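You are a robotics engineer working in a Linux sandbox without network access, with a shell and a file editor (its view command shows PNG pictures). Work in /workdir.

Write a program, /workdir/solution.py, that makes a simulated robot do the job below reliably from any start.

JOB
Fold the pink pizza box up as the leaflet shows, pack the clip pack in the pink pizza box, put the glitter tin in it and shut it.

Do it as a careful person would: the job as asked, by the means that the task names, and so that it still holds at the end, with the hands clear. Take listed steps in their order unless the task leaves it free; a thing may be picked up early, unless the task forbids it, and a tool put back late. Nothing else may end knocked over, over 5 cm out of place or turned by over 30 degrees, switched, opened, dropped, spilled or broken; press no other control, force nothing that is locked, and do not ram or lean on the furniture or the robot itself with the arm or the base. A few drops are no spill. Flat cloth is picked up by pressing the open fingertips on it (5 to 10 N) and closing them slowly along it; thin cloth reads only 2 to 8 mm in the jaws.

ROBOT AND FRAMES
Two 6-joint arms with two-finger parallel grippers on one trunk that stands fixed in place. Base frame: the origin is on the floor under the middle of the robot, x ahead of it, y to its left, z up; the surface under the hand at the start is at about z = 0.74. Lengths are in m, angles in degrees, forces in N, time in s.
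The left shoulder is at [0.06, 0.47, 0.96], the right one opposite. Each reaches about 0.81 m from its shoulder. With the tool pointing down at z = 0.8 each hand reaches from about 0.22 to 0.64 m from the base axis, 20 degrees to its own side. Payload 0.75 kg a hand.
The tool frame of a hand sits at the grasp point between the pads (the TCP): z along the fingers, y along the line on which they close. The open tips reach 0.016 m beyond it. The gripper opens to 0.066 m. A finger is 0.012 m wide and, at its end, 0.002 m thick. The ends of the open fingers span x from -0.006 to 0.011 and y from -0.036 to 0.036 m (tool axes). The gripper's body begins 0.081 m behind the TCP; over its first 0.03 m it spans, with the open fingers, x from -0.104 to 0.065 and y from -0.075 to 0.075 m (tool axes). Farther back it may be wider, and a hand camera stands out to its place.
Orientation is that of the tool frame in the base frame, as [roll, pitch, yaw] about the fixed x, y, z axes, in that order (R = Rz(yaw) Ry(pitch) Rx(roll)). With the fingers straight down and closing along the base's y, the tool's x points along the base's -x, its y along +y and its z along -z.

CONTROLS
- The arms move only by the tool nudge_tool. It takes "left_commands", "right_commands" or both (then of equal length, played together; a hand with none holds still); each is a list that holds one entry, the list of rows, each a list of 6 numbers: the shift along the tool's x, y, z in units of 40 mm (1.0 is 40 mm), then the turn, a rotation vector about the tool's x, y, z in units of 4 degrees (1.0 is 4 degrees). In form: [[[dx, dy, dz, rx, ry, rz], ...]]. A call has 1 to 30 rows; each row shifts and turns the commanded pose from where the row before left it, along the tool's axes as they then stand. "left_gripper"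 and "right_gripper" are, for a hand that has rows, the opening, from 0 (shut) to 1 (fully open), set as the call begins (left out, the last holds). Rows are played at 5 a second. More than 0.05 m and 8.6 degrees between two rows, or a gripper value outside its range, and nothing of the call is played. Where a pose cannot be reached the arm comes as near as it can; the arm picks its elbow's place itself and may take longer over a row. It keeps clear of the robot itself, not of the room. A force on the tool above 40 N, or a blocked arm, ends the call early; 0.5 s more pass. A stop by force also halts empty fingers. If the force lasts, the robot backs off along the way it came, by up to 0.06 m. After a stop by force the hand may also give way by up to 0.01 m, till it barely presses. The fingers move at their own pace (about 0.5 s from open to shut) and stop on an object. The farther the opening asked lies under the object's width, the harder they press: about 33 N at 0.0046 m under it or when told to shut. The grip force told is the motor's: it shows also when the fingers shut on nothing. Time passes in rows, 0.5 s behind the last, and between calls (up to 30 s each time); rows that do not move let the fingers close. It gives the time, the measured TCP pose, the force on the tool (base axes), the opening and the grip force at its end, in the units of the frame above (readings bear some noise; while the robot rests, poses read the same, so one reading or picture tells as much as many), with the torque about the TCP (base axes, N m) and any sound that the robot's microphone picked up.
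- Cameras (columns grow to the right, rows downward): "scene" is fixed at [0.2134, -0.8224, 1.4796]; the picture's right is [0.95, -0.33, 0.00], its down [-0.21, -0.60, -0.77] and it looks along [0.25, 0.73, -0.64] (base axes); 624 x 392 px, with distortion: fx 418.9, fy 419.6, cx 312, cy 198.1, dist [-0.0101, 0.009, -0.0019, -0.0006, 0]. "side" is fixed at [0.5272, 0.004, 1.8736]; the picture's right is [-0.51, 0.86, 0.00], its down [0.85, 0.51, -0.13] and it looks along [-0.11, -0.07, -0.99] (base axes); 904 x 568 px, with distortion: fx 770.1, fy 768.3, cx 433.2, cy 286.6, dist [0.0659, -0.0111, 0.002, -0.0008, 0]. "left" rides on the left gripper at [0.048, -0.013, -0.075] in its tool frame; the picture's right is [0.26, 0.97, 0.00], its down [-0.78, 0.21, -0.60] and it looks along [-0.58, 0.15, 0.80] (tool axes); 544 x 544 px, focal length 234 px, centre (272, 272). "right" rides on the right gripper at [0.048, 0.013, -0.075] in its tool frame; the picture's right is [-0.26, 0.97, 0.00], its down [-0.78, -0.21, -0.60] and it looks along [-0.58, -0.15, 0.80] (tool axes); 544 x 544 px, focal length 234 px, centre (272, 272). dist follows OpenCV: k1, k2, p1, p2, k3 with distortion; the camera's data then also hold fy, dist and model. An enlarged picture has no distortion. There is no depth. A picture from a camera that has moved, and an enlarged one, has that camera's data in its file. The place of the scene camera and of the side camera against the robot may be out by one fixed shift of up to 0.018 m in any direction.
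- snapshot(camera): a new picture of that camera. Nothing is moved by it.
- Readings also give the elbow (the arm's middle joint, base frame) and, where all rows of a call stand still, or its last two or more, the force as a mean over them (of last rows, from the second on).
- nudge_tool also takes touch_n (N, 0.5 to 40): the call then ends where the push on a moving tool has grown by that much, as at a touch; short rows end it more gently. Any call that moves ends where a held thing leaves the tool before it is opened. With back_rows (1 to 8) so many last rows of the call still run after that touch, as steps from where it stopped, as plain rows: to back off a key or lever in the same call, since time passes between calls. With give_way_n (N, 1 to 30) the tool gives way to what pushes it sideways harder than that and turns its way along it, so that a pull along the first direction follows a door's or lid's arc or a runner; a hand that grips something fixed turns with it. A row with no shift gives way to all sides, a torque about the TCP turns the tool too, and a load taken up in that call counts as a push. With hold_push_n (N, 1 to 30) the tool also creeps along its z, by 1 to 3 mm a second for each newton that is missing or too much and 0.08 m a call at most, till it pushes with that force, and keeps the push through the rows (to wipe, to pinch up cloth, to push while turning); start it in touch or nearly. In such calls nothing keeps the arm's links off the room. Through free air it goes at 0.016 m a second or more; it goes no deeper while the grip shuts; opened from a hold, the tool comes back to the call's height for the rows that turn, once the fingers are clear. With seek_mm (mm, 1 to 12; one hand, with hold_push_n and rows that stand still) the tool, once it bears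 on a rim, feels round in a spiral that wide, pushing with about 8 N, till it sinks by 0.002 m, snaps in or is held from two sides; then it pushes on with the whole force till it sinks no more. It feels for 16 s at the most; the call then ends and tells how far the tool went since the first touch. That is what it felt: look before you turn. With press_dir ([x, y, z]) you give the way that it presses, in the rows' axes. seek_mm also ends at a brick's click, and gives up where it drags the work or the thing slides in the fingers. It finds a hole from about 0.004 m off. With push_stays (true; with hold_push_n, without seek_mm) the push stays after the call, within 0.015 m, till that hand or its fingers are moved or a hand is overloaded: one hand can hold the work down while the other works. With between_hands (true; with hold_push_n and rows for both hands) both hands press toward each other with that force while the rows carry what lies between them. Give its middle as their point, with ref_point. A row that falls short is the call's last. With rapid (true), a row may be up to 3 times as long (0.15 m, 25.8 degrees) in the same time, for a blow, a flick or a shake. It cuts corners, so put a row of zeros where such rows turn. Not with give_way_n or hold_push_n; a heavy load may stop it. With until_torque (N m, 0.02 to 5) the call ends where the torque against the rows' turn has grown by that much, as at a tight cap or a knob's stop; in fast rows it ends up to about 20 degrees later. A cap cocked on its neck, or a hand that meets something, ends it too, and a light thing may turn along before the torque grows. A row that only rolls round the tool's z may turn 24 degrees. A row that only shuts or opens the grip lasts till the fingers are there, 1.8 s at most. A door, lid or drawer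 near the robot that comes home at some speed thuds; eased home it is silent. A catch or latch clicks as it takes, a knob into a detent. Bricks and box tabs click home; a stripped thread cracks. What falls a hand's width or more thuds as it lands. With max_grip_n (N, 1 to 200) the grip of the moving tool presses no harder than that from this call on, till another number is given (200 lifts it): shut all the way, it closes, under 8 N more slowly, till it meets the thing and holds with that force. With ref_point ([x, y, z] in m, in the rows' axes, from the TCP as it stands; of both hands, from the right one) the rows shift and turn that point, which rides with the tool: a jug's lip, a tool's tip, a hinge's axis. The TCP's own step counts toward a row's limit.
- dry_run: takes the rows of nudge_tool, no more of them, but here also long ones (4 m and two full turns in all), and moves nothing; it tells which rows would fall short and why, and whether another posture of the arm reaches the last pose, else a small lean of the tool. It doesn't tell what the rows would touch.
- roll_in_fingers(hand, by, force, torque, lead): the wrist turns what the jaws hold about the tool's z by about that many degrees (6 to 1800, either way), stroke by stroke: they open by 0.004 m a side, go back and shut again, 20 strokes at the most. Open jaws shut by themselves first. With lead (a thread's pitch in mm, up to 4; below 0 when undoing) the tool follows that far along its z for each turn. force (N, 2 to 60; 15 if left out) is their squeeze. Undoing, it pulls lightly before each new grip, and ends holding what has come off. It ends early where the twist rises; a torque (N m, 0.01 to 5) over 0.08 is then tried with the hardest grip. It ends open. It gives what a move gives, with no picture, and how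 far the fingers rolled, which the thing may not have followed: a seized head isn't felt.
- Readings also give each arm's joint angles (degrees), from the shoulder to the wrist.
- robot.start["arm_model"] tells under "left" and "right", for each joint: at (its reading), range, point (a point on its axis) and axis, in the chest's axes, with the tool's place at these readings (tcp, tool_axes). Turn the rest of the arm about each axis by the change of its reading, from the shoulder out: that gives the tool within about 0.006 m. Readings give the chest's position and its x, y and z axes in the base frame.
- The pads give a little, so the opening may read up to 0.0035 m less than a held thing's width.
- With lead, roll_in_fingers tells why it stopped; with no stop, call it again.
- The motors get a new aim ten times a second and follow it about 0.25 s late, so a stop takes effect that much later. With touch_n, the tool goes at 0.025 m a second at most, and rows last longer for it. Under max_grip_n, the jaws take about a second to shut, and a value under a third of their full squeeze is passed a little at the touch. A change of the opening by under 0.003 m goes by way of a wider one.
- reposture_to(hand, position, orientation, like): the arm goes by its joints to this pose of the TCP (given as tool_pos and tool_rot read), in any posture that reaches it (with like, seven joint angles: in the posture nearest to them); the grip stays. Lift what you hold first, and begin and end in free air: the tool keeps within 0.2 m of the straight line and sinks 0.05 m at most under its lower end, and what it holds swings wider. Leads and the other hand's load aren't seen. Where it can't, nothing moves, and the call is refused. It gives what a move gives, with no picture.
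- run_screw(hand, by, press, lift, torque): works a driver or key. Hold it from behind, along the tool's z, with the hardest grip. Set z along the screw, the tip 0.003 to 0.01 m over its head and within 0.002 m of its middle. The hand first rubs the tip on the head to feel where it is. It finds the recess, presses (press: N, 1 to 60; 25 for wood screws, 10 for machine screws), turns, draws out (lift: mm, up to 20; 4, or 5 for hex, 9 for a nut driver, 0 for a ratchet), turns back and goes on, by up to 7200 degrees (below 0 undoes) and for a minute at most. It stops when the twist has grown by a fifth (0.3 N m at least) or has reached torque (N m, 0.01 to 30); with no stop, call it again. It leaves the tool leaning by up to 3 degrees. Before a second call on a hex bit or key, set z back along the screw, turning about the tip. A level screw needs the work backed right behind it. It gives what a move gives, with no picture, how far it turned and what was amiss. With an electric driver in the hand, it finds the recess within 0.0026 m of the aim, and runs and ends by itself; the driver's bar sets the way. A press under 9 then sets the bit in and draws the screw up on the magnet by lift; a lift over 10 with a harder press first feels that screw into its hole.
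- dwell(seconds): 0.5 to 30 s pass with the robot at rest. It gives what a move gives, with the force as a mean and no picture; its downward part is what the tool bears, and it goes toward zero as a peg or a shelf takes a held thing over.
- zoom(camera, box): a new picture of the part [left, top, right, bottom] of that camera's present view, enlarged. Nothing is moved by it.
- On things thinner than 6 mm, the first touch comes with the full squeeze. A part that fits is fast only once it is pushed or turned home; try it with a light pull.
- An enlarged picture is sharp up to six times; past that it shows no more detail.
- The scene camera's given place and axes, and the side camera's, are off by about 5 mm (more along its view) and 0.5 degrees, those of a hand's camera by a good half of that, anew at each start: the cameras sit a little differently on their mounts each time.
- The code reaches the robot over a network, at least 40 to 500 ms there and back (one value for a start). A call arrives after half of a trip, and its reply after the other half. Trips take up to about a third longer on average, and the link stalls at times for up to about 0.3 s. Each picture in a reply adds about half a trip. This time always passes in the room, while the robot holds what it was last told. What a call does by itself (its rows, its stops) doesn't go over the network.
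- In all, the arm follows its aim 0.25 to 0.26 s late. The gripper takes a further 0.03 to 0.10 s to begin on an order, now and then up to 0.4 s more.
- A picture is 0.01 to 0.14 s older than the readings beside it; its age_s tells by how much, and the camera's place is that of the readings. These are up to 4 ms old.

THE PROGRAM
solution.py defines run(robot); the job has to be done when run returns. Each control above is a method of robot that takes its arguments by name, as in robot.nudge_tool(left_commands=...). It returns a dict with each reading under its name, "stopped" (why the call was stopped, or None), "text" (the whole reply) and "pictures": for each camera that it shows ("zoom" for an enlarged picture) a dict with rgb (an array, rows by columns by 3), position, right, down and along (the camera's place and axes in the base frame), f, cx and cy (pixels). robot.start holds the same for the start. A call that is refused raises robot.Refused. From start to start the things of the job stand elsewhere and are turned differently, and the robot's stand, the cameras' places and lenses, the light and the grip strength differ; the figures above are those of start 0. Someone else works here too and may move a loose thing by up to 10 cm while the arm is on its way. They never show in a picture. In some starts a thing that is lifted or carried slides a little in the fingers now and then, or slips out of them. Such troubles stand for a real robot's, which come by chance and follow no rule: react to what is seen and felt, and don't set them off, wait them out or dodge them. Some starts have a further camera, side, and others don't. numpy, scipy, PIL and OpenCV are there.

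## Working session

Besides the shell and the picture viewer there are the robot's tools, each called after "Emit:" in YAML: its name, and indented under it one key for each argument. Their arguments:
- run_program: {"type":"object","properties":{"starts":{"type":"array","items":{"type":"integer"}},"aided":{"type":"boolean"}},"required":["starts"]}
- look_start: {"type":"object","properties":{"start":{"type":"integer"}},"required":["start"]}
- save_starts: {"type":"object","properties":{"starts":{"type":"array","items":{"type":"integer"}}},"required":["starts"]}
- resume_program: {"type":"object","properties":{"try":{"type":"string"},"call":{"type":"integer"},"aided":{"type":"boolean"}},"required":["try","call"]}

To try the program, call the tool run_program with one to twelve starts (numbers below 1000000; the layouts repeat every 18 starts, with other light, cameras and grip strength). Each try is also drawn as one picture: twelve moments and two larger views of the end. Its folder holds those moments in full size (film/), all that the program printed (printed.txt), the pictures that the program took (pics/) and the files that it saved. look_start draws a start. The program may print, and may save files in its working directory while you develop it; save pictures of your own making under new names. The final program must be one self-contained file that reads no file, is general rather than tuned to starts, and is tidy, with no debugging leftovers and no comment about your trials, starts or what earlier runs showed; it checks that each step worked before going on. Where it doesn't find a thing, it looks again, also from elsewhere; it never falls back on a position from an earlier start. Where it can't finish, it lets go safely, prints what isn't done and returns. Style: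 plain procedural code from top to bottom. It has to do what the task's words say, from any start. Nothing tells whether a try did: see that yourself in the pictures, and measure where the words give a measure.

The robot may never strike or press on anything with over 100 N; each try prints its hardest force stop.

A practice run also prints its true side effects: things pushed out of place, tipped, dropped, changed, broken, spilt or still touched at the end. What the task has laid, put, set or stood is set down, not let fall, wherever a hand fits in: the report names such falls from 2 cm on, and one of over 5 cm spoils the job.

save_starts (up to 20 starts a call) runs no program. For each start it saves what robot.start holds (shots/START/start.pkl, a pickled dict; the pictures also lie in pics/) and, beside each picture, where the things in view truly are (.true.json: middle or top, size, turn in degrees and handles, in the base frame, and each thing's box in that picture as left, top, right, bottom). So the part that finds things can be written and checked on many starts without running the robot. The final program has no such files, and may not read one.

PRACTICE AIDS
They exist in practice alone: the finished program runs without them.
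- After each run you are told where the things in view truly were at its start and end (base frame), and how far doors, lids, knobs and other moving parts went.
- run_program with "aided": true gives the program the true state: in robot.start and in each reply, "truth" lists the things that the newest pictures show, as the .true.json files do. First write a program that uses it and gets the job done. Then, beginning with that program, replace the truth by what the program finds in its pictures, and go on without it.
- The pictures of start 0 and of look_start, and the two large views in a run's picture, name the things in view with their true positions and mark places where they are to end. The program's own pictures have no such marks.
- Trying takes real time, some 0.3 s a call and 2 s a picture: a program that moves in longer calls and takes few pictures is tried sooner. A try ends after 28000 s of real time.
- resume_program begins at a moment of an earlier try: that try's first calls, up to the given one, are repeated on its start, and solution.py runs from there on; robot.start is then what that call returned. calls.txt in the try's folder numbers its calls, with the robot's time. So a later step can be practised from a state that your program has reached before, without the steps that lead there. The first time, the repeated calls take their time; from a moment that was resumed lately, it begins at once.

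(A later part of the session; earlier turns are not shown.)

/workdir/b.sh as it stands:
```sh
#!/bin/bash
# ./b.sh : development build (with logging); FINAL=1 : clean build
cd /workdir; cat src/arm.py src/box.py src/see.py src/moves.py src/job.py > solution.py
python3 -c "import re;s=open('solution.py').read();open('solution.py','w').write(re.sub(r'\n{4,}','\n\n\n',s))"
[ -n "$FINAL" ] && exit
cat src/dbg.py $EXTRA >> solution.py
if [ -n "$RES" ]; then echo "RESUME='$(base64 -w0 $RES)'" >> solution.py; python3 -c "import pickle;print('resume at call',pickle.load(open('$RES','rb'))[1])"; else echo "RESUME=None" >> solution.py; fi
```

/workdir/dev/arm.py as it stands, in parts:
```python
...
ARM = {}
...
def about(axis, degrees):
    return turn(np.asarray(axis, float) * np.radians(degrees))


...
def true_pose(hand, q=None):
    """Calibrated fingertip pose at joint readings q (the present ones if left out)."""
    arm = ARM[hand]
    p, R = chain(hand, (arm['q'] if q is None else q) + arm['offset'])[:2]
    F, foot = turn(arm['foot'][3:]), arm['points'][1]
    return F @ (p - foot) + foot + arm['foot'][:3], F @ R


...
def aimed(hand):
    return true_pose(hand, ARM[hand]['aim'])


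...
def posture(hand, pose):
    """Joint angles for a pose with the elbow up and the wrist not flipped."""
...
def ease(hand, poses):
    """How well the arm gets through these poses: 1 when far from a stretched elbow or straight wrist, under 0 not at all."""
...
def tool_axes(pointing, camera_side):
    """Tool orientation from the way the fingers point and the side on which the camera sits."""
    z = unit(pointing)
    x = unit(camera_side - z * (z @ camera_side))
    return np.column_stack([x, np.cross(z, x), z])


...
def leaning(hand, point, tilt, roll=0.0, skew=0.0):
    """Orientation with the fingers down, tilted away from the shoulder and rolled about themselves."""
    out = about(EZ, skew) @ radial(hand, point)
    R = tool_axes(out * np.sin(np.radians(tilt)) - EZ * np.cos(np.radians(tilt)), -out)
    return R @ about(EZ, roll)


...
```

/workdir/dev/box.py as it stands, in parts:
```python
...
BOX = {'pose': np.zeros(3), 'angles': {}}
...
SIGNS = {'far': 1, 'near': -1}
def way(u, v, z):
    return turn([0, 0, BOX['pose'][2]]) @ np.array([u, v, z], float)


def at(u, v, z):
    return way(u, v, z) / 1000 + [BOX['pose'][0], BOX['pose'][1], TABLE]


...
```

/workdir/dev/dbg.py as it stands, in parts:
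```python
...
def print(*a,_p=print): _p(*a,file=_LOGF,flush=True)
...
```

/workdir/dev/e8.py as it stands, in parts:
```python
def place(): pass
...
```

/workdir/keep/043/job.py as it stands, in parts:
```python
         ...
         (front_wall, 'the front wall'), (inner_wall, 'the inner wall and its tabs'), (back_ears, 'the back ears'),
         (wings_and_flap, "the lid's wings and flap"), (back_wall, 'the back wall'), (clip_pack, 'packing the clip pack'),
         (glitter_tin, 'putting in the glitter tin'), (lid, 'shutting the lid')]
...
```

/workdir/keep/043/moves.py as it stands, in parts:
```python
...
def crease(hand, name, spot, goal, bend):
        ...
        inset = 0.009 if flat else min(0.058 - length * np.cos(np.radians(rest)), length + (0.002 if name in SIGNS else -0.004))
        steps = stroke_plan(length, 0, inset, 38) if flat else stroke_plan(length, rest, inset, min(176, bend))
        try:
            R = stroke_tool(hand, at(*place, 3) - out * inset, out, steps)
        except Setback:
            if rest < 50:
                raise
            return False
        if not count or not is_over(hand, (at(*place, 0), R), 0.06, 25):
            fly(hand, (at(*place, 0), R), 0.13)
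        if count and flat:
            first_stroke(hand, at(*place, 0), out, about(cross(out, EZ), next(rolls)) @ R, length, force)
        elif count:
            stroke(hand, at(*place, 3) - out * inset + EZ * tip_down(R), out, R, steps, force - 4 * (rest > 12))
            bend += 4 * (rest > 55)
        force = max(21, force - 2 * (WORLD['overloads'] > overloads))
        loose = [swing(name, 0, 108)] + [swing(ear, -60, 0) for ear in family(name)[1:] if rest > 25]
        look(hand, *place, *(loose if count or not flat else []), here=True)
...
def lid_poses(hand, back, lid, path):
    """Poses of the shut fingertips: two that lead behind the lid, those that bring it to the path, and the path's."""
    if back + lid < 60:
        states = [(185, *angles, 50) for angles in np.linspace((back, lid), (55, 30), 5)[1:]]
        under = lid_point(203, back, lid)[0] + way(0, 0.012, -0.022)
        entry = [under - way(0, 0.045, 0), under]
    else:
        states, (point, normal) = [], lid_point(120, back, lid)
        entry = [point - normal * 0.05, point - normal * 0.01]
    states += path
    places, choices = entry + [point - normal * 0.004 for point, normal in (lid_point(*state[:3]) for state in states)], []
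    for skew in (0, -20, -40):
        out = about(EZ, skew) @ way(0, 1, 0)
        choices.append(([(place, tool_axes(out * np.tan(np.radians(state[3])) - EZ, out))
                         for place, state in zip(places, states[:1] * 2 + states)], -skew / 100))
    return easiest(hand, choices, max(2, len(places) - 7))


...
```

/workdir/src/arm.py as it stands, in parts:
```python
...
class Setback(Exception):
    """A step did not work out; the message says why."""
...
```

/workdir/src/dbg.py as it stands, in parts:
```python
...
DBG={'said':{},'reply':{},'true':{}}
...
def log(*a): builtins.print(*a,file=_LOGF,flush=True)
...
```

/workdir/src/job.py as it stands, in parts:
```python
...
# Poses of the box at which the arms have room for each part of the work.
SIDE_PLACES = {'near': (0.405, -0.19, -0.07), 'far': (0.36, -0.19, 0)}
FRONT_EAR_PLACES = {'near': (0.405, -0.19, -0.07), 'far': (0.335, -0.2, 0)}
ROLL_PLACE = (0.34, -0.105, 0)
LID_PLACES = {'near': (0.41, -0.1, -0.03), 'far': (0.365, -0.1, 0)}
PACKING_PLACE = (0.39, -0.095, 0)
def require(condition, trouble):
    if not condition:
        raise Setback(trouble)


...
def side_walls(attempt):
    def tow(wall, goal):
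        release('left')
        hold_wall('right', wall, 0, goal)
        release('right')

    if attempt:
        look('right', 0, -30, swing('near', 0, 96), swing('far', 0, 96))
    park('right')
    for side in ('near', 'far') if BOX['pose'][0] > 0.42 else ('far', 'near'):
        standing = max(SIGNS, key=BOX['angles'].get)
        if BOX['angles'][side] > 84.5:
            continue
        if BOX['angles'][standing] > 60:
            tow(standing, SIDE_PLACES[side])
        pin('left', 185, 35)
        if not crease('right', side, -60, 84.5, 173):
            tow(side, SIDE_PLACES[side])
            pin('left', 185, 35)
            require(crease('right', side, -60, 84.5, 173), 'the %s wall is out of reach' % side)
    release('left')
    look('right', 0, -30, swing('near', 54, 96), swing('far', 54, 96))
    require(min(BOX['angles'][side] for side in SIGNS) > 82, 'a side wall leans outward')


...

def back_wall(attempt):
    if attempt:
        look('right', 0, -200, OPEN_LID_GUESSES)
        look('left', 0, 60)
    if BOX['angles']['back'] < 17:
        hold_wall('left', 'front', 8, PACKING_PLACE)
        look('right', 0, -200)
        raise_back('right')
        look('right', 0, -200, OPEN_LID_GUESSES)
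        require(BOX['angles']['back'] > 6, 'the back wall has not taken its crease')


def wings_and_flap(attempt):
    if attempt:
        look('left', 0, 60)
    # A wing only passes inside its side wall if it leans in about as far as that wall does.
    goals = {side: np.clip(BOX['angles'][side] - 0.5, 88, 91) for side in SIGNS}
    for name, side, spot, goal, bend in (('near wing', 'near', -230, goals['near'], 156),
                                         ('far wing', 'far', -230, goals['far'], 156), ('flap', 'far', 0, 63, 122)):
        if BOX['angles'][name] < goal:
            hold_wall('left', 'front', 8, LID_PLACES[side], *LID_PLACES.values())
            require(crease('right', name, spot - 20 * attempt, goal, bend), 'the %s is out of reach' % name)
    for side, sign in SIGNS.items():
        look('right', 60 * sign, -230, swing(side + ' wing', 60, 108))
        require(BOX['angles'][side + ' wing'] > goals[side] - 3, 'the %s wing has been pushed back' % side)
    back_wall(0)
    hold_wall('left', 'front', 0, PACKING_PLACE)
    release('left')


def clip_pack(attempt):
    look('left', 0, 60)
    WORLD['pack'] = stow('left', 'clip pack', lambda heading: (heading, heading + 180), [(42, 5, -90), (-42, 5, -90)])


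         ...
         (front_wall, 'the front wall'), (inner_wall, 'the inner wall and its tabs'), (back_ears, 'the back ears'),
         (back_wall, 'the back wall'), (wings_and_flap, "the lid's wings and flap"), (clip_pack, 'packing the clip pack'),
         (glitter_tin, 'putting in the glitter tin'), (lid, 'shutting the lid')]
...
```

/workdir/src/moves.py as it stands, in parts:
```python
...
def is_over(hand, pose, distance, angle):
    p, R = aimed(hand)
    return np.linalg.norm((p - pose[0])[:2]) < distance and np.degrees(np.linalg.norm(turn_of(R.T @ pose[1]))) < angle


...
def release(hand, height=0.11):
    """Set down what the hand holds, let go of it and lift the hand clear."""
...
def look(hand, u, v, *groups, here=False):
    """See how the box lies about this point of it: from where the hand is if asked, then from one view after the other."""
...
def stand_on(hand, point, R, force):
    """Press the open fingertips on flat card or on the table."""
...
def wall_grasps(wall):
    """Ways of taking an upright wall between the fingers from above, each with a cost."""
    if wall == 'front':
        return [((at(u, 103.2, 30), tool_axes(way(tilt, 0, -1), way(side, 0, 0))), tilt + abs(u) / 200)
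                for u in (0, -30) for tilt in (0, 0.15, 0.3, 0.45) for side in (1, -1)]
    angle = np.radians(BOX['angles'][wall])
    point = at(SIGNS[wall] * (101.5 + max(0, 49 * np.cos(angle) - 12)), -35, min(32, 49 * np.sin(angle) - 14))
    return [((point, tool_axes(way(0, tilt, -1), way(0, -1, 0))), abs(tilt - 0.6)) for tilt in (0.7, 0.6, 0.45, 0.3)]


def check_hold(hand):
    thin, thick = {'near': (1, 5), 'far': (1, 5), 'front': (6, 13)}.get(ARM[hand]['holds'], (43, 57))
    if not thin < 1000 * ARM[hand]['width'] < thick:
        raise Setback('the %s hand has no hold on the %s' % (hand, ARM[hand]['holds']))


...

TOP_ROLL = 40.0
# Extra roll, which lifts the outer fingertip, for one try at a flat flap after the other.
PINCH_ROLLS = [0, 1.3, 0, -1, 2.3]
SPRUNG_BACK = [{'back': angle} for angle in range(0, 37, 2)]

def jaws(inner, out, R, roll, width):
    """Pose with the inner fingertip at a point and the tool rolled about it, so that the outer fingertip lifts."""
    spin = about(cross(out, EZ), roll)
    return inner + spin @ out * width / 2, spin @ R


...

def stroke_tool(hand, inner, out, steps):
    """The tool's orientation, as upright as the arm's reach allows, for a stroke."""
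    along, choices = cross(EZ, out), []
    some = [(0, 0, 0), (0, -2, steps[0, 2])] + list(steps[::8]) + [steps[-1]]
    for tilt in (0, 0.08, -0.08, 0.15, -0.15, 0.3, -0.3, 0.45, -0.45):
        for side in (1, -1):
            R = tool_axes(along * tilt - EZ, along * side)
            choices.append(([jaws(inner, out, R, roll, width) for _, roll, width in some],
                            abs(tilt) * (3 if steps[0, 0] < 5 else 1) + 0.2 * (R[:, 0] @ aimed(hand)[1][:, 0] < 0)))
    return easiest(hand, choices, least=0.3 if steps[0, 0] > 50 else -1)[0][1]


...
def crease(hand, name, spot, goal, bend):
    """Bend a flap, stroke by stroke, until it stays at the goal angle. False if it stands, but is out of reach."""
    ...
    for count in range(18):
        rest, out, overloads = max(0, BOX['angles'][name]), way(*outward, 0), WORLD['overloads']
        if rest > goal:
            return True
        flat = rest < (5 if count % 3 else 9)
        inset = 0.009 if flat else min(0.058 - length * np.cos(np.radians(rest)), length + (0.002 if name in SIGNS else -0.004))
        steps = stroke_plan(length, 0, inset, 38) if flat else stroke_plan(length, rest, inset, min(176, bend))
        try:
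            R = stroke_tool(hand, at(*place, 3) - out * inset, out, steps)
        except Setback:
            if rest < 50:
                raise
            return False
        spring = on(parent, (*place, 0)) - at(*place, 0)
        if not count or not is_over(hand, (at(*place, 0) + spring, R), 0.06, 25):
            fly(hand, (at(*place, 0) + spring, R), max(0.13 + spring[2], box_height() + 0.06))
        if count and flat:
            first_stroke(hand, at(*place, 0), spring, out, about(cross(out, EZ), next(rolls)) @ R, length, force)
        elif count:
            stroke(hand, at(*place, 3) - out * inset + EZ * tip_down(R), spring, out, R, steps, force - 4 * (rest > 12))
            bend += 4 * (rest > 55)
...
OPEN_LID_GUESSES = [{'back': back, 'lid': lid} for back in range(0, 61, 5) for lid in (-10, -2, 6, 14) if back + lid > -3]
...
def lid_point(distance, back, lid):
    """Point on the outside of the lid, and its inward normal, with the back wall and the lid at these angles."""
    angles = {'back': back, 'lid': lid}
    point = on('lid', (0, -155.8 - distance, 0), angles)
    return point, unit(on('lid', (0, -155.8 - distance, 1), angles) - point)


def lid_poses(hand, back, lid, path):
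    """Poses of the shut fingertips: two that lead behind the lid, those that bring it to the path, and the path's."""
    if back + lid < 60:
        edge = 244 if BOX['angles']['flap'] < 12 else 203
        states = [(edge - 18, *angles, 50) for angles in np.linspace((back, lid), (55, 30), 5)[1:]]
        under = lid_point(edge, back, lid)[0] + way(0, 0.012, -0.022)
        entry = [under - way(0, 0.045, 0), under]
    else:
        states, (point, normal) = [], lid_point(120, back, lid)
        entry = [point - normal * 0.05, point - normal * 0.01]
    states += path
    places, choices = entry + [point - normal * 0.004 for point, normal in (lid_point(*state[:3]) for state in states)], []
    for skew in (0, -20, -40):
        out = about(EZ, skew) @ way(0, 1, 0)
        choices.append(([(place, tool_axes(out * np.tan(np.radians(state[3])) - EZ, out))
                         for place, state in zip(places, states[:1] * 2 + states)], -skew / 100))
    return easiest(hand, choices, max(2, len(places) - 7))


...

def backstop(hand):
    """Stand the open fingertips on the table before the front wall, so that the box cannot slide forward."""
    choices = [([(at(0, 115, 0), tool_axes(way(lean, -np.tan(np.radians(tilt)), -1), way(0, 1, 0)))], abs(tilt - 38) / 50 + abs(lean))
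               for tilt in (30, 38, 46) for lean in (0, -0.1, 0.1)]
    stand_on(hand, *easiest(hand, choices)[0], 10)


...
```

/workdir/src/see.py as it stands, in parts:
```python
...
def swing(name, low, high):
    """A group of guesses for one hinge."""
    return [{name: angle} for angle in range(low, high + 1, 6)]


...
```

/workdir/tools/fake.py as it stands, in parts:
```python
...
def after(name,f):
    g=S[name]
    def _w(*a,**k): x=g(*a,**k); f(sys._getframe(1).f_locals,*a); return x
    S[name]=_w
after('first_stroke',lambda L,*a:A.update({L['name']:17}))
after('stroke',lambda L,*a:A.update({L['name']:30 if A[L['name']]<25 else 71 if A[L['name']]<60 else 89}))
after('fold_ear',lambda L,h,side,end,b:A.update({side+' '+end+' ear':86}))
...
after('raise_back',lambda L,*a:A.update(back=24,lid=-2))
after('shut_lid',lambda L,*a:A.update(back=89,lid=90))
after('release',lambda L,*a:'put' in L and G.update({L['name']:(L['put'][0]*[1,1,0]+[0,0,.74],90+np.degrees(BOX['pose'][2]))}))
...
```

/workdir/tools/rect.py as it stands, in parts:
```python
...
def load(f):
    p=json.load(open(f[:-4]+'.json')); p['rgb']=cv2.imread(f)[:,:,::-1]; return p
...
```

```bash
cd /workdir && mkdir -p keep/047 && cp -r src keep/047/ && cp keep/final2/src/*.py src/ && cat > /tmp/ed2.py <<'E'
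def sub(f, pairs):
    s=open(f).read()
    for a,b in pairs:
        assert s.count(a)==1,(f,a,s.count(a))
        s=s.replace(a,b)
    open(f,'w').write(s)
sub('src/moves.py',[
("""        states = [(185, *angles, 50) for angles in np.linspace((back, lid), (55, 30), 5)[1:]]
        under = lid_point(203, back, lid)[0] + way(0, 0.012, -0.022)
""","""        edge = 244 if BOX['angles']['flap'] < 12 else 203
        states = [(edge - 18, *angles, 50) for angles in np.linspace((back, lid), (55, 30), 5)[1:]]
        under = lid_point(edge, back, lid)[0] + way(0, 0.012, -0.022)
"""),
("def backstop(hand):",'''def lay_lid_down(hand):
    """Press the open lid on the table, where its wings and flap can be creased."""
    stand_on(hand, at(0, -220, 3), leaning(hand, at(0, -220, 3), 0), 15)
    release(hand)
    look(hand, 0, -200, OPEN_LID_GUESSES)
    if BOX['angles']['back'] + BOX['angles']['lid'] > 5:
        raise Setback('the lid does not stay on the table')
    BOX['angles'].update(back=0, lid=0)


def backstop(hand):'''),
('''"""Ways of taking an upright wall between the fingers from above, each with a cost."""''',
 '''"""Ways of taking a wall between the fingers from above, each with a cost; they lean with a wall that is only half up."""'''),
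("""    point = at(SIGNS[wall] * (101.5 + max(0, 49 * np.cos(angle) - 12)), -35, min(32, 49 * np.sin(angle) - 14))
    return [((point, tool_axes(way(0, tilt, -1), way(0, -1, 0))), abs(tilt - 0.6)) for tilt in (0.7, 0.6, 0.45, 0.3)]
""","""    point = at(SIGNS[wall] * (101.5 + max(0, 49 * np.cos(angle) - 12)), -35, np.clip(49 * np.sin(angle) - 14, 22, 32))
    lean = about(way(0, SIGNS[wall], 0), np.clip(2 * (66 - BOX['angles'][wall]), 0, 32))
    return [((point, lean @ tool_axes(way(0, tilt, -1), way(0, -1, 0))), abs(tilt - 0.6)) for tilt in (0.7, 0.6, 0.45, 0.3, 0)]
"""),
("{'near': (1, 5), 'far': (1, 5), 'front'","{'near': (1, 10), 'far': (1, 10), 'front'"),
("least=0.3 if steps[0, 0] > 50 else -1","least=0.3 if steps[0, 0] > HALF_UP else -1"),
("            if rest < 50:\n","            if rest < HALF_UP:\n"),
("TOP_ROLL = 40.0\n","TOP_ROLL = 40.0\n# From this angle on, a wall can be gripped to slide the box to a better place.\nHALF_UP = 38\n"),
("""        if not count or not is_over(hand, (at(*place, 0), R), 0.06, 25):
""","""        drift = np.linalg.norm(true_pose(hand)[0] - aimed(hand)[0])
        if not count or drift > 0.012 or not is_over(hand, (at(*place, 0), R), 0.06, 25):
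"""),
])
s=open('src/job.py').read()
a=s.index('def wings_and_flap'); b=s.index('def back_wall'); c=s.index('def clip_pack')
wings,back=s[a:b],s[b:c]
tail="    hold_wall('left', 'front', 0, PACKING_PLACE)\n    release('left')\n"
back=back.replace(tail,'')
wings=wings.rstrip('\n')+"\n    back_wall(0)\n"+tail+"\n\n"
wings=wings.replace("    if attempt:\n","    if attempt:\n        look('right', 0, -200, OPEN_LID_GUESSES)\n")
wings=wings.replace("            require(crease(","            if BOX['angles']['back'] > 5:\n                lay_lid_down('right')\n            require(crease(")
open('src/job.py','w').write(s[:a]+back+wings+s[c:])
sub('src/job.py',[
("""(wings_and_flap, "the lid's wings and flap"), (back_wall, 'the back wall'),""","""(back_wall, 'the back wall'), (wings_and_flap, "the lid's wings and flap"),"""),
("""        release('left')
        hold_wall('right', wall, 0, goal)
        release('right')
""","""        rest = BOX['angles'][wall]
        release('left')
        hold_wall('right', wall, 0, goal)
        release('right')
        BOX['angles'][wall] = rest
"""),
("        look('right', 0, -30, swing('near', 0, 96), swing('far', 0, 96))\n",
 "        look('right', 0, -30, *(swing(side, 0, 96) for side in SIGNS if BOX['angles'][side] > 5))\n"),
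("        if BOX['angles'][standing] > 60:\n","        if BOX['angles'][standing] > HALF_UP:\n"),
])
E
python3 /tmp/ed2.py && cat > dev/inject2.py <<'E'

# staged: the first wall's strokes count as out of reach once it is half up; some starts also get a setback there
_stroke_tool=stroke_tool
def stroke_tool(hand,inner,out,steps):
    if steps[0,0]>HALF_UP and not DBG.get('towed'):
        DBG['towed']=True; log('STAGED tow at %.0f'%steps[0,0]); raise Setback('staged')
    return _stroke_tool(hand,inner,out,steps)
_stroke_plan=stroke_plan
def stroke_plan(length,rest,inset,goal):
    return _stroke_plan(length,rest,inset,goal if DBG.get('towed') else min(goal,98))
_hold_wall=hold_wall
def hold_wall(hand,wall,*a):
    if not DBG.get('set back'):
        DBG['set back']=True
        if int(ARM['left']['points'][1][0]*1e5+BOX['pose'][0]*1e5)%2: raise Setback('staged')
    return _hold_wall(hand,wall,*a)
E
sed -i "s/30 if A\[L\['name'\]\]<25 else 71/30 if A[L['name']]<25 else 44 if A[L['name']]<35 else 71/" tools/fake.py
EXTRA=dev/inject2.py ./b.sh && for p in "8 0" "16 3" "1 7"; do for n in $p; do (WARN=1 OUT=/tmp/f$n OMP_NUM_THREADS=1 python3 tools/fake.py $n 2>&1 | tr ';' '\n' | grep -v -E "press_tabs|stow|shut_lid|roll_front|table 2|^$" | sed "s/^/$n: /" > /tmp/o$n) & done; wait; done; cat /tmp/o8 /tmp/o0 /tmp/o16 /tmp/o3 /tmp/o1 /tmp/o7
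```

```text
8: Setback at the lid's wings and flap: the lid does not stay on the table.
8: Setback at the lid's wings and flap: the lid does not stay on the table.
8: Setback at the lid's wings and flap: the lid does not stay on the table.
8: Setback at the lid's wings and flap: the lid does not stay on the table.
8: Not done: the lid's wings and flap
8:  packing the clip pack
8:  putting in the glitter tin
8:  shutting the lid.
8: fake ok t=487 calls=352
8: hold_wall:858>hold_wall>tow>side_walls right leaflet -23
8:  hold_wall:861>hold_wall>tow>side_walls right leaflet -23
8:  release:765>tow>side_walls right leaflet -23
8:  release:766>tow>side_walls right leaflet -22
8:  rise:741>release>tow>side_walls right leaflet -9
8:  stand_on:813>lay_lid_down>wings_and_flap right card 10
8:  stand_on:814>lay_lid_down>wings_and_flap right card 10
8: !!   run > wings_and_flap > lay_lid_down
8: !!   run > wings_and_flap > lay_lid_down
8: !!   run > wings_and_flap > lay_lid_down
8: !!   run > wings_and_flap > lay_lid_down
0: Setback at the side walls: the right hand cannot reach its work.
0: Setback at the side walls: the right hand cannot reach its work.
0: Setback at the side walls: the right hand cannot reach its work.
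0: Setback at the side walls: the right hand cannot reach its work.
0: Not done: the side walls
0:  the front ears
0:  the front wall
0:  the inner wall and its tabs
0:  the back ears
0:  the back wall
0:  the lid's wings and flap
0:  packing the clip pack
0:  putting in the glitter tin
0:  shutting the lid.
0: fake ok t=89 calls=60
0:  !!   run > side_walls > tow > hold_wall > hold_wall > easiest
0: !!   run > side_walls > tow > hold_wall > hold_wall > easiest
0: !!   run > side_walls > tow > hold_wall > hold_wall > easiest
0: !!   run > side_walls > tow > hold_wall > hold_wall > easiest
16: Setback at the lid's wings and flap: the lid does not stay on the table.
16: Setback at the lid's wings and flap: the lid does not stay on the table.
16: Setback at the lid's wings and flap: the lid does not stay on the table.
16: Setback at the lid's wings and flap: the lid does not stay on the table.
16: Not done: the lid's wings and flap
16:  packing the clip pack
16:  putting in the glitter tin
16:  shutting the lid.
16: fake ok t=487 calls=352
16:  rise:741>release>tow>side_walls hands 29
16:  hold_wall:858>hold_wall>tow>side_walls right leaflet -23
16:  hold_wall:861>hold_wall>tow>side_walls right leaflet -23
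16:  release:765>tow>side_walls right leaflet -23
16:  release:766>tow>side_walls right leaflet -22
16:  rise:741>release>tow>side_walls right leaflet -9
16:  stand_on:813>lay_lid_down>wings_and_flap right card 10
16:  stand_on:814>lay_lid_down>wings_and_flap right card 10
16: !!   run > wings_and_flap > lay_lid_down
16: !!   run > wings_and_flap > lay_lid_down
16: !!   run > wings_and_flap > lay_lid_down
16: !!   run > wings_and_flap > lay_lid_down
3: Setback at the side walls: the right hand cannot reach its work.
3: Setback at the side walls: the right hand cannot reach its work.
3: Setback at the side walls: the right hand cannot reach its work.
3: Setback at the side walls: the right hand cannot reach its work.
3: Not done: the side walls
3:  the front ears
3:  the front wall
3:  the inner wall and its tabs
3:  the back ears
3:  the back wall
3:  the lid's wings and flap
3:  packing the clip pack
3:  putting in the glitter tin
3:  shutting the lid.
3: fake ok t=89 calls=60
3:  !!   run > side_walls > tow > hold_wall > hold_wall > easiest
3: !!   run > side_walls > tow > hold_wall > hold_wall > easiest
3: !!   run > side_walls > tow > hold_wall > hold_wall > easiest
3: !!   run > side_walls > tow > hold_wall > hold_wall > easiest
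1: Setback at the lid's wings and flap: the lid does not stay on the table.
1: Setback at the lid's wings and flap: the lid does not stay on the table.
1: Setback at the lid's wings and flap: the lid does not stay on the table.
1: Setback at the lid's wings and flap: the lid does not stay on the table.
1: Not done: the lid's wings and flap
1:  packing the clip pack
1:  putting in the glitter tin
1:  shutting the lid.
1: fake ok t=487 calls=352
1: hold_wall:858>hold_wall>tow>side_walls right leaflet -23
1:  hold_wall:861>hold_wall>tow>side_walls right leaflet -23
1:  release:765>tow>side_walls right leaflet -23
1:  release:766>tow>side_walls right leaflet -22
1:  rise:741>release>tow>side_walls right leaflet -9
1:  stand_on:813>lay_lid_down>wings_and_flap right card 10
1:  stand_on:814>lay_lid_down>wings_and_flap right card 10
1: !!   run > wings_and_flap > lay_lid_down
1: !!   run > wings_and_flap > lay_lid_down
1: !!   run > wings_and_flap > lay_lid_down
1: !!   run > wings_and_flap > lay_lid_down
7: Setback at the lid's wings and flap: the lid does not stay on the table.
7: Setback at the lid's wings and flap: the lid does not stay on the table.
7: Setback at the lid's wings and flap: the lid does not stay on the table.
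7: Setback at the lid's wings and flap: the lid does not stay on the table.
7: Not done: the lid's wings and flap
7:  packing the clip pack
7:  putting in the glitter tin
7:  shutting the lid.
7: fake ok t=486 calls=352
7: hold_wall:858>hold_wall>tow>side_walls right leaflet -23
7:  hold_wall:861>hold_wall>tow>side_walls right leaflet -23
7:  release:765>tow>side_walls right leaflet -23
7:  release:766>tow>side_walls right leaflet -22
7:  rise:741>release>tow>side_walls right leaflet -9
7:  stand_on:813>lay_lid_down>wings_and_flap right card 10
7:  stand_on:814>lay_lid_down>wings_and_flap right card 10
7: !!   run > wings_and_flap > lay_lid_down
7: !!   run > wings_and_flap > lay_lid_down
7: !!   run > wings_and_flap > lay_lid_down
7: !!   run > wings_and_flap > lay_lid_down
```

```bash
cd /workdir && cat > /tmp/q.py <<'E'
import pickle
for f in ('arm','box','see','moves','job'): exec(open('/workdir/src/%s.py'%f).read())
name,n,a,b,w=pickle.load(open('runs/047_start242/cp_find_blank.pkl','rb')); ARM.update(a); BOX.update(b)
for pose in [(.31,-.19,0),(.325,-.19,0),(.34,-.19,0),(.36,-.19,0),(.31,-.13,0),(.325,-.13,0),(.31,-.08,0),(.325,-.08,0),(.31,-.19,.15),(.31,-.19,-.15)]:
    BOX['pose']=np.array(pose); o=[]
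    p=at(0,185,3); ARM['left']['aim']=posture('left',(p,leaning('left',p,35,0,-25)))
    for rest in (44,71,83):
        length=.0492; out=way(1,0,0); inset=min(0.058 - length * np.cos(np.radians(rest)), length + 0.002)
        steps=stroke_plan(length,rest,inset,173); inner=at(101.5,-60,3)-out*inset
        try:
            R=stroke_tool('right',inner,out,steps); o.append('tilt %.2f ease %.2f'%(R[:,2]@way(0,1,0),ease('right',[jaws(inner,out,R,r,w) for _,r,w in steps[::6]])))
        except Setback: o.append('no')
    print(pose,o)
E
python3 /tmp/q.py; grep -h -o '"name": "box leaflet"[^}]*' shots/{1,7,8,16,17,6}/pics/*scene.true.json | cut -c1-200; python3 - <<'E'
import json,glob
for n in range(18):
    T={t['name']:t for g in glob.glob('/workdir/shots/%d/pics/*.true.json'%n) for t in json.load(open(g))['things']}
    l=T.get('box leaflet'); print(n,T['pink pizza box']['centre'][:2],l and (l['centre'][:2],l['size'],l['yaw']))
E
```

```text
(0.31, -0.19, 0) ['tilt 0.00 ease 1.00', 'tilt 0.00 ease 1.00', 'tilt -0.29 ease 1.00']
(0.325, -0.19, 0) ['tilt 0.00 ease 1.00', 'tilt 0.00 ease 1.00', 'tilt 0.00 ease 1.00']
(0.34, -0.19, 0) ['tilt 0.00 ease 1.00', 'tilt 0.00 ease 1.00', 'tilt 0.00 ease 1.00']
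(0.36, -0.19, 0) ['tilt 0.00 ease 1.00', 'tilt 0.00 ease 1.00', 'tilt 0.00 ease 1.00']
(0.31, -0.13, 0) ['tilt 0.00 ease 1.00', 'tilt 0.00 ease 1.00', 'tilt -0.29 ease 1.00']
(0.325, -0.13, 0) ['tilt 0.00 ease 1.00', 'tilt 0.00 ease 1.00', 'tilt 0.00 ease 1.00']
(0.31, -0.08, 0) ['tilt 0.00 ease 1.00', 'tilt 0.00 ease 1.00', 'tilt 0.29 ease 0.33']
(0.325, -0.08, 0) ['tilt 0.00 ease 1.00', 'tilt 0.00 ease 1.00', 'tilt 0.00 ease 1.00']
(0.31, -0.19, 0.15) ['tilt 0.00 ease 0.86', 'tilt 0.00 ease 0.86', 'tilt 0.00 ease 0.86']
(0.31, -0.19, -0.15) ['tilt 0.00 ease 1.00', 'tilt -0.08 ease 1.00', 'tilt -0.29 ease 1.00']
"name": "box leaflet", "centre": [0.676, -0.104, 0.873], "size": [0.42, 0.193, 0.265], "yaw": -100.0, "tilt": 0, "foot_top_z": [0.74, 1.005], "box": [339, 161, 515, 365]
"name": "box leaflet", "centre": [0.638, -0.065, 0.873], "size": [0.42, 0.193, 0.265], "yaw": -80.0, "tilt": 0, "foot_top_z": [0.74, 1.005], "box": [196, 58, 336, 211]
"name": "box leaflet", "centre": [0.695, -0.137, 0.873], "size": [0.42, 0.193, 0.265], "yaw": -84.0, "tilt": 0, "foot_top_z": [0.74, 1.005], "box": [167, -1, 364, 181]
0 [0.438, -0.091] None
1 [0.286, -0.103] ([0.676, -0.104], [0.42, 0.193, 0.265], -100.0)
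2 [0.368, -0.097] None
3 [0.468, -0.133] None
4 [0.376, -0.162] None
5 [0.357, -0.105] None
6 [0.311, -0.076] None
7 [0.302, -0.176] None
8 [0.28, -0.071] ([0.638, -0.065], [0.42, 0.193, 0.265], -80.0)
9 [0.342, -0.159] None
10 [0.344, -0.058] None
11 [0.309, -0.148] ([0.636, -0.301], [0.42, 0.193, 0.265], -95.0)
12 [0.384, -0.129] None
13 [0.315, -0.177] None
14 [0.344, -0.098] None
15 [0.416, -0.098] None
16 [0.259, -0.037] ([0.695, -0.137], [0.42, 0.193, 0.265], -84.0)
17 [0.391, -0.077] None
```

```bash
cd /workdir && cat > /tmp/ed3.py <<'E'
def sub(f, pairs):
    s=open(f).read()
    for a,b,*n in pairs:
        assert s.count(a)==(n or [1])[0],(f,a,s.count(a))
        s=s.replace(a,b)
    open(f,'w').write(s)
sub('src/moves.py',[
("""    lean = about(way(0, SIGNS[wall], 0), np.clip(2 * (66 - BOX['angles'][wall]), 0, 32))
    return [((point, lean @ tool_axes(way(0, tilt, -1), way(0, -1, 0))), abs(tilt - 0.6)) for tilt in (0.7, 0.6, 0.45, 0.3, 0)]
""","""    lean = np.clip(2 * (66 - BOX['angles'][wall]), 0, 30)
    return [((point, about(way(0, SIGNS[wall], 0), lean * part) @ tool_axes(way(0, tilt, -1), way(0, -1, 0))),
             abs(tilt - 0.6) + lean * (1 - part) / 20) for tilt in (0.7, 0.6, 0.45, 0.3) for part in (1, 0.5, 0)]
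"""),
("def stroke_tool(hand, inner, out, steps):","def stroke_tool(hand, inner, out, steps, least):"),
("least=0.3 if steps[0, 0] > HALF_UP else -1","least=least"),
("""        try:
            R = stroke_tool(hand, at(*place, 3) - out * inset, out, steps)
        except Setback:
            if rest < HALF_UP:
""","""        stands = rest > HALF_UP.get(name, 90)
        try:
            R = stroke_tool(hand, at(*place, 3) - out * inset, out, steps, 0.3 if stands else -1)
        except Setback:
            if not stands:
"""),
("HALF_UP = 38\n","HALF_UP = {'far': 38, 'near': 50}\n"),
])
sub('src/job.py',[
("SIDE_PLACES = {'near': (0.405, -0.19, -0.07), 'far': (0.36, -0.19, 0)}\nFRONT_EAR_PLACES = {'near': (0.405, -0.19, -0.07), 'far': (0.335, -0.2, 0)}\n",
 "SIDE_PLACES = {'near': (0.405, -0.19, -0.07), 'far': (0.335, -0.2, 0)}\nFAR_PLACE_BY_NEAR_WALL = (0.36, -0.19, 0)\n"),
("FRONT_EAR_PLACES","SIDE_PLACES",3),
("def tow(wall, goal):","def tow(wall, side):"),
("hold_wall('right', wall, 0, goal)","hold_wall('right', wall, 0, FAR_PLACE_BY_NEAR_WALL if (wall, side) == ('near', 'far') else SIDE_PLACES[side])"),
("tow(standing, SIDE_PLACES[side])","tow(standing, side)"),
("tow(side, SIDE_PLACES[side])","tow(side, side)"),
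("> HALF_UP:","> HALF_UP[standing]:"),
])
sub('tools/fake.py',[("after('shut_lid'","after('stand_on',lambda L,h,p,R,f:f==15 and A.update(back=1,lid=-1))\nafter('shut_lid'")])
E
python3 /tmp/ed3.py && cat > dev/inject2.py <<'E'

# staged: the far wall's strokes count as out of reach once it is half up; some starts also get a setback there
_stroke_tool=stroke_tool
def stroke_tool(hand,inner,out,steps,least):
    if steps[0,0]>38 and not DBG.get('towed'):
        DBG['towed']=True; log('STAGED tow at %.0f'%steps[0,0]); raise Setback('staged')
    return _stroke_tool(hand,inner,out,steps,least)
_stroke_plan=stroke_plan
def stroke_plan(length,rest,inset,goal):
    if BOX['pose'][0]>.325: DBG['towed']=DBG['set back']=True
    return _stroke_plan(length,rest,inset,goal if DBG.get('towed') else min(goal,98))
_hold_wall=hold_wall
def hold_wall(hand,wall,*a):
    if not DBG.get('set back'):
        DBG['set back']=True
        if int(BOX['pose'][0]*1e6)%2 or BOX['pose'][0]<.27: raise Setback('staged')
    return _hold_wall(hand,wall,*a)
E
EXTRA=dev/inject2.py ./b.sh && for p in "8 0" "16 3"; do for n in $p; do (WARN=1 OUT=/tmp/f$n OMP_NUM_THREADS=1 python3 tools/fake.py $n 2>&1 | tr ';' '\n' | grep -v -E "press_tabs|stow|shut_lid|roll_front|table 2|^$" | sed "s/^/$n: /" > /tmp/o$n) & done; wait; done; cat /tmp/o8 /tmp/o0 /tmp/o16 /tmp/o3
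```

```text
8: The box is folded, packed and shut.
8: fake ok t=723 calls=513
8: hold_wall:859>hold_wall>tow>side_walls right leaflet -0
8:  hold_wall:862>hold_wall>tow>side_walls right leaflet -0
8:  release:765>tow>side_walls right leaflet -0
8:  stand_on:813>lay_lid_down>wings_and_flap right card 10
8:  stand_on:814>lay_lid_down>wings_and_flap right card 10
8:  stand_on:815>lay_lid_down>wings_and_flap right card 10
0: The box is folded, packed and shut.
0: fake ok t=734 calls=523
0: stroke:943>crease>side_walls right table 12
0:  ease_off:956>stroke>crease>side_walls right table 19
0:  stroke:943>crease>side_walls right card 10
0:  stand_on:813>lay_lid_down>wings_and_flap right card 10
0:  stand_on:814>lay_lid_down>wings_and_flap right card 10
0:  stand_on:815>lay_lid_down>wings_and_flap right card 10
16: Setback at the side walls: staged.
16: The box is folded, packed and shut.
16: fake ok t=728 calls=517
16:  rise:741>release>tow>side_walls hands 29
16:  hold_wall:859>hold_wall>tow>side_walls right leaflet -0
16:  hold_wall:862>hold_wall>tow>side_walls right leaflet -0
16:  release:765>tow>side_walls right leaflet -0
16:  stand_on:813>lay_lid_down>wings_and_flap right card 10
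16:  stand_on:814>lay_lid_down>wings_and_flap right card 10
16:  stand_on:815>lay_lid_down>wings_and_flap right card 10
3: The box is folded, packed and shut.
3: fake ok t=715 calls=508
3:  stand_on:813>lay_lid_down>wings_and_flap right card 10
3:  stand_on:814>lay_lid_down>wings_and_flap right card 10
3:  stand_on:815>lay_lid_down>wings_and_flap right card 10
```

Emit:
run_program:
  starts: [242,232,235,241,240,245,247,260,250,252]
  aided: true

```text
start 242: the program ran to its end; ended at 759 s after 583 calls; force stops 5, the hardest at 45 N; side effects: none; picture: runs/048_start242/film.png
truly, at the start (base frame, m): pink pizza box middle [0.28, -0.071, 0.741], turned -169.0 degrees; clip pack middle [0.404, 0.322, 0.754], turned -70.0 degrees; pink pizza box inside top [0.281, -0.073, 0.743], turned -169.0 degrees; glitter tin middle [0.284, 0.287, 0.754], turned -84.0 degrees; goods tray middle [0.351, 0.306, 0.745], turned -74.0 degrees; pink pizza box front wall middle [0.255, 0.058, 0.741], turned to -0.0 degrees (shut 90.0, open 0.0); pink pizza box wall top middle [0.25, 0.085, 0.741], turned to -0.0 degrees (shut 90.0, open 0.0); pink pizza box left side middle [0.404, -0.047, 0.741], turned to 0.0 degrees (shut 90.0, open 0.0); pink pizza box left front ear middle [0.379, 0.083, 0.741], turned to -0.0 degrees (shut 90.0, open 0.0); pink pizza box inner wall middle [0.245, 0.112, 0.741], turned to 0.0 degrees (shut 90.0, open 0.0); pink pizza box right side middle [0.156, -0.095, 0.741], turned to 0.0 degrees (shut 90.0, open 0.0); pink pizza box back wall middle [0.305, -0.2, 0.741], turned to -0.0 degrees (shut 90.0, open 0.0); pink pizza box left back ear middle [0.429, -0.175, 0.741], turned to 0.0 degrees (shut 90.0, open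 0.0); pink pizza box right back ear middle [0.182, -0.223, 0.741], turned to 0.0 degrees (shut 90.0, open 0.0); box leaflet middle [0.638, -0.065, 0.873], turned -80.0 degrees; pink pizza box lid middle [0.329, -0.323, 0.741], turned to 0.0 degrees (shut 90.0, open 0.0)
truly, at the end (base frame, m): pink pizza box middle [0.397, -0.078, 0.741], turned -179.0 degrees; clip pack middle [0.354, -0.073, 0.753], turned 1.0 degrees; pink pizza box inside top [0.397, -0.08, 0.743], turned -179.0 degrees; glitter tin middle [0.438, -0.041, 0.753], turned -8.0 degrees; goods tray middle [0.351, 0.306, 0.745], turned -74.0 degrees; pink pizza box wall top middle [0.395, 0.026, 0.791], turned to 84.6 degrees (shut 90.0, open 0.0); pink pizza box front wall middle [0.395, 0.029, 0.766], turned to 89.4 degrees (shut 90.0, open 0.0); pink pizza box inner wall middle [0.395, 0.022, 0.767], turned to 94.5 degrees (shut 90.0, open 0.0); pink pizza box lid flap middle [0.395, 0.018, 0.764], turned to 88.8 degrees (shut 90.0, open 0.0); pink pizza box right back ear middle [0.325, -0.183, 0.766], turned to 89.8 degrees (shut 90.0, open 0.0); pink pizza box left front ear middle [0.467, 0.027, 0.766], turned to 89.6 degrees (shut 90.0, open 0.0); pink pizza box back wall middle [0.399, -0.184, 0.766], turned to 90.3 degrees (shut 90.0, open 0.0); pink pizza box left back ear middle [0.474, -0.18, 0.766], turned to 89.8 degrees (shut 90.0, open 0.0); pink pizza box lid middle [0.397, -0.083, 0.787], turned to 91.5 degrees (shut 90.0, open 0.0); pink pizza box right side middle [0.295, -0.08, 0.766], turned to 90.0 degrees (shut 90.0, open 0.0); pink pizza box right lid wing middle [0.3, -0.082, 0.768], turned to 90.5 degrees (shut 90.0, open 0.0)
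truly, parts that move: pink pizza box front wall turns from 90 (shut) to 0 (open) degrees: -0 at the start, -0.2 to 90.6 on the way, 89.4 at the end; pink pizza box wall top turns from 90 (shut) to 0 (open) degrees: -0 at the start, -0.5 to 98 on the way, 84.6 at the end; pink pizza box left side turns from 90 (shut) to 0 (open) degrees: 0 at the start, 0 to 149.4 on the way, 89.4 at the end; pink pizza box left front ear turns from 90 (shut) to 0 (open) degrees: -0 at the start, -29.4 to 167.3 on the way, 89.6 at the end; pink pizza box inner wall turns from 90 (shut) to 0 (open) degrees: 0 at the start, 0 to 110 on the way, 94.5 at the end; pink pizza box right side turns from 90 (shut) to 0 (open) degrees: 0 at the start, 0 to 158.5 on the way, 90 at the end; pink pizza box back wall turns from 90 (shut) to 0 (open) degrees: -0 at the start, -5.2 to 90.6 on the way, 90.3 at the end; pink pizza box left back ear turns from 90 (shut) to 0 (open) degrees: 0 at the start, -30 to 166.9 on the way, 89.8 at the end
Setback at the side walls: staged.
The box is folded, packed and shut.

start 232: the program ran to its end; ended at 814 s after 633 calls; force stops 4, the hardest at 44 N; side effects: none; picture: runs/048_start232/film.png
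truly, at the start (base frame, m): pink pizza box middle [0.259, -0.037, 0.741], turned 179.0 degrees; clip pack middle [0.476, 0.238, 0.754], turned -119.0 degrees; pink pizza box inside top [0.259, -0.039, 0.743], turned 179.0 degrees; glitter tin middle [0.371, 0.306, 0.754], turned -133.0 degrees; pink pizza box left side middle [0.385, -0.039, 0.741], turned to 0.0 degrees (shut 90.0, open 0.0); goods tray middle [0.43, 0.268, 0.745], turned -123.0 degrees; pink pizza box left front ear middle [0.387, 0.093, 0.741], turned to -0.0 degrees (shut 90.0, open 0.0); pink pizza box left back ear middle [0.383, -0.17, 0.741], turned to 0.0 degrees (shut 90.0, open 0.0); pink pizza box front wall middle [0.261, 0.094, 0.741], turned to -0.0 degrees (shut 90.0, open 0.0); pink pizza box back wall middle [0.257, -0.169, 0.741], turned to -0.0 degrees (shut 90.0, open 0.0); pink pizza box wall top middle [0.262, 0.122, 0.741], turned to -0.0 degrees (shut 90.0, open 0.0); pink pizza box inner wall middle [0.262, 0.149, 0.741], turned to 0.0 degrees (shut 90.0, open 0.0); pink pizza box left lid wing middle [0.371, -0.3, 0.741], turned to 0.0 degrees (shut 90.0, open 0.0); pink pizza box lid middle [0.255, -0.295, 0.741], turned to 0.0 degrees (shut 90.0, open 0.0); box leaflet middle [0.695, -0.137, 0.873], turned -84.0 degrees
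truly, at the end (base frame, m): pink pizza box middle [0.392, -0.095, 0.741], turned -178.0 degrees; clip pack middle [0.348, -0.088, 0.753], turned 2.0 degrees; pink pizza box inside top [0.392, -0.097, 0.743], turned -178.0 degrees; glitter tin middle [0.431, -0.057, 0.753], turned -56.0 degrees; goods tray middle [0.43, 0.267, 0.745], turned -123.0 degrees; pink pizza box wall top middle [0.388, 0.009, 0.791], turned to 82.3 degrees (shut 90.0, open 0.0); pink pizza box right front ear middle [0.315, 0.006, 0.766], turned to 89.6 degrees (shut 90.0, open 0.0); pink pizza box front wall middle [0.388, 0.012, 0.766], turned to 89.5 degrees (shut 90.0, open 0.0); pink pizza box inner wall middle [0.388, 0.005, 0.767], turned to 96.8 degrees (shut 90.0, open 0.0); pink pizza box right back ear middle [0.321, -0.2, 0.766], turned to 91.4 degrees (shut 90.0, open 0.0); pink pizza box lid flap middle [0.388, 0.001, 0.764], turned to 88.8 degrees (shut 90.0, open 0.0); pink pizza box back wall middle [0.396, -0.201, 0.766], turned to 90.4 degrees (shut 90.0, open 0.0); pink pizza box left front ear middle [0.46, 0.011, 0.766], turned to 89.6 degrees (shut 90.0, open 0.0); pink pizza box left back ear middle [0.469, -0.195, 0.765], turned to 89.8 degrees (shut 90.0, open 0.0); pink pizza box lid middle [0.392, -0.1, 0.787], turned to 91.5 degrees (shut 90.0, open 0.0); pink pizza box right side middle [0.29, -0.099, 0.766], turned to 89.4 degrees (shut 90.0, open 0.0)
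truly, parts that move: pink pizza box left side turns from 90 (shut) to 0 (open) degrees: 0 at the start, 0 to 148.3 on the way, 91 at the end; pink pizza box left front ear turns from 90 (shut) to 0 (open) degrees: -0 at the start, -26.6 to 164.8 on the way, 89.6 at the end; pink pizza box left back ear turns from 90 (shut) to 0 (open) degrees: 0 at the start, -26.8 to 171 on the way, 89.8 at the end; pink pizza box front wall turns from 90 (shut) to 0 (open) degrees: -0 at the start, -0.5 to 90.9 on the way, 89.5 at the end; pink pizza box back wall turns from 90 (shut) to 0 (open) degrees: -0 at the start, -3 to 90.6 on the way, 90.4 at the end; pink pizza box wall top turns from 90 (shut) to 0 (open) degrees: -0 at the start, -0.7 to 97.4 on the way, 82.3 at the end; pink pizza box inner wall turns from 90 (shut) to 0 (open) degrees: 0 at the start, 0 to 108.9 on the way, 96.8 at the end; pink pizza box left lid wing turns from 90 (shut) to 0 (open) degrees: 0 at the start, 0 to 165.5 on the way, 92.9 at the end
Setback at the side walls: staged.
The box is folded, packed and shut.

start 235: the program ran to its end; ended at 761 s after 580 calls; force stops 2, the hardest at 44 N; side effects: none; picture: runs/048_start235/film.png
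truly, at the start (base frame, m): pink pizza box middle [0.286, -0.103, 0.741], turned 168.0 degrees; clip pack middle [0.366, 0.236, 0.754], turned 136.0 degrees; pink pizza box inside top [0.286, -0.105, 0.743], turned 168.0 degrees; glitter tin middle [0.459, 0.32, 0.754], turned 122.0 degrees; pink pizza box left side middle [0.41, -0.129, 0.741], turned to 0.0 degrees (shut 90.0, open 0.0); goods tray middle [0.406, 0.273, 0.745], turned 132.0 degrees; pink pizza box front wall middle [0.313, 0.025, 0.741], turned to -0.0 degrees (shut 90.0, open 0.0); pink pizza box left front ear middle [0.437, 0.0, 0.741], turned to -0.0 degrees (shut 90.0, open 0.0); pink pizza box back wall middle [0.259, -0.232, 0.741], turned to -0.0 degrees (shut 90.0, open 0.0); pink pizza box wall top middle [0.319, 0.053, 0.741], turned to -0.0 degrees (shut 90.0, open 0.0); pink pizza box left back ear middle [0.383, -0.257, 0.741], turned to 0.0 degrees (shut 90.0, open 0.0); pink pizza box right side middle [0.163, -0.077, 0.741], turned to 0.0 degrees (shut 90.0, open 0.0); pink pizza box inner wall middle [0.325, 0.079, 0.741], turned to 0.0 degrees (shut 90.0, open 0.0); pink pizza box right front ear middle [0.19, 0.052, 0.741], turned to -0.0 degrees (shut 90.0, open 0.0); pink pizza box lid middle [0.233, -0.355, 0.741], turned to 0.0 degrees (shut 90.0, open 0.0); pink pizza box left lid wing middle [0.347, -0.382, 0.741], turned to 0.0 degrees (shut 90.0, open 0.0)
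truly, at the end (base frame, m): pink pizza box middle [0.403, -0.091, 0.741], turned -176.0 degrees; clip pack middle [0.357, -0.089, 0.753], turned -177.0 degrees; pink pizza box inside top [0.403, -0.093, 0.743], turned -176.0 degrees; glitter tin middle [0.441, -0.053, 0.753], turned -159.0 degrees; goods tray middle [0.406, 0.273, 0.745], turned 132.0 degrees; pink pizza box wall top middle [0.396, 0.012, 0.791], turned to 82.8 degrees (shut 90.0, open 0.0); pink pizza box right front ear middle [0.323, 0.007, 0.766], turned to 89.6 degrees (shut 90.0, open 0.0); pink pizza box front wall middle [0.395, 0.015, 0.766], turned to 89.5 degrees (shut 90.0, open 0.0); pink pizza box inner wall middle [0.396, 0.008, 0.767], turned to 96.3 degrees (shut 90.0, open 0.0); pink pizza box lid flap middle [0.396, 0.005, 0.764], turned to 88.7 degrees (shut 90.0, open 0.0); pink pizza box right back ear middle [0.336, -0.2, 0.766], turned to 89.8 degrees (shut 90.0, open 0.0); pink pizza box back wall middle [0.41, -0.198, 0.766], turned to 90.2 degrees (shut 90.0, open 0.0); pink pizza box left front ear middle [0.468, 0.017, 0.766], turned to 89.6 degrees (shut 90.0, open 0.0); pink pizza box left back ear middle [0.484, -0.189, 0.766], turned to 91.9 degrees (shut 90.0, open 0.0); pink pizza box lid middle [0.403, -0.096, 0.787], turned to 91.6 degrees (shut 90.0, open 0.0); pink pizza box right side middle [0.301, -0.098, 0.766], turned to 89.8 degrees (shut 90.0, open 0.0)
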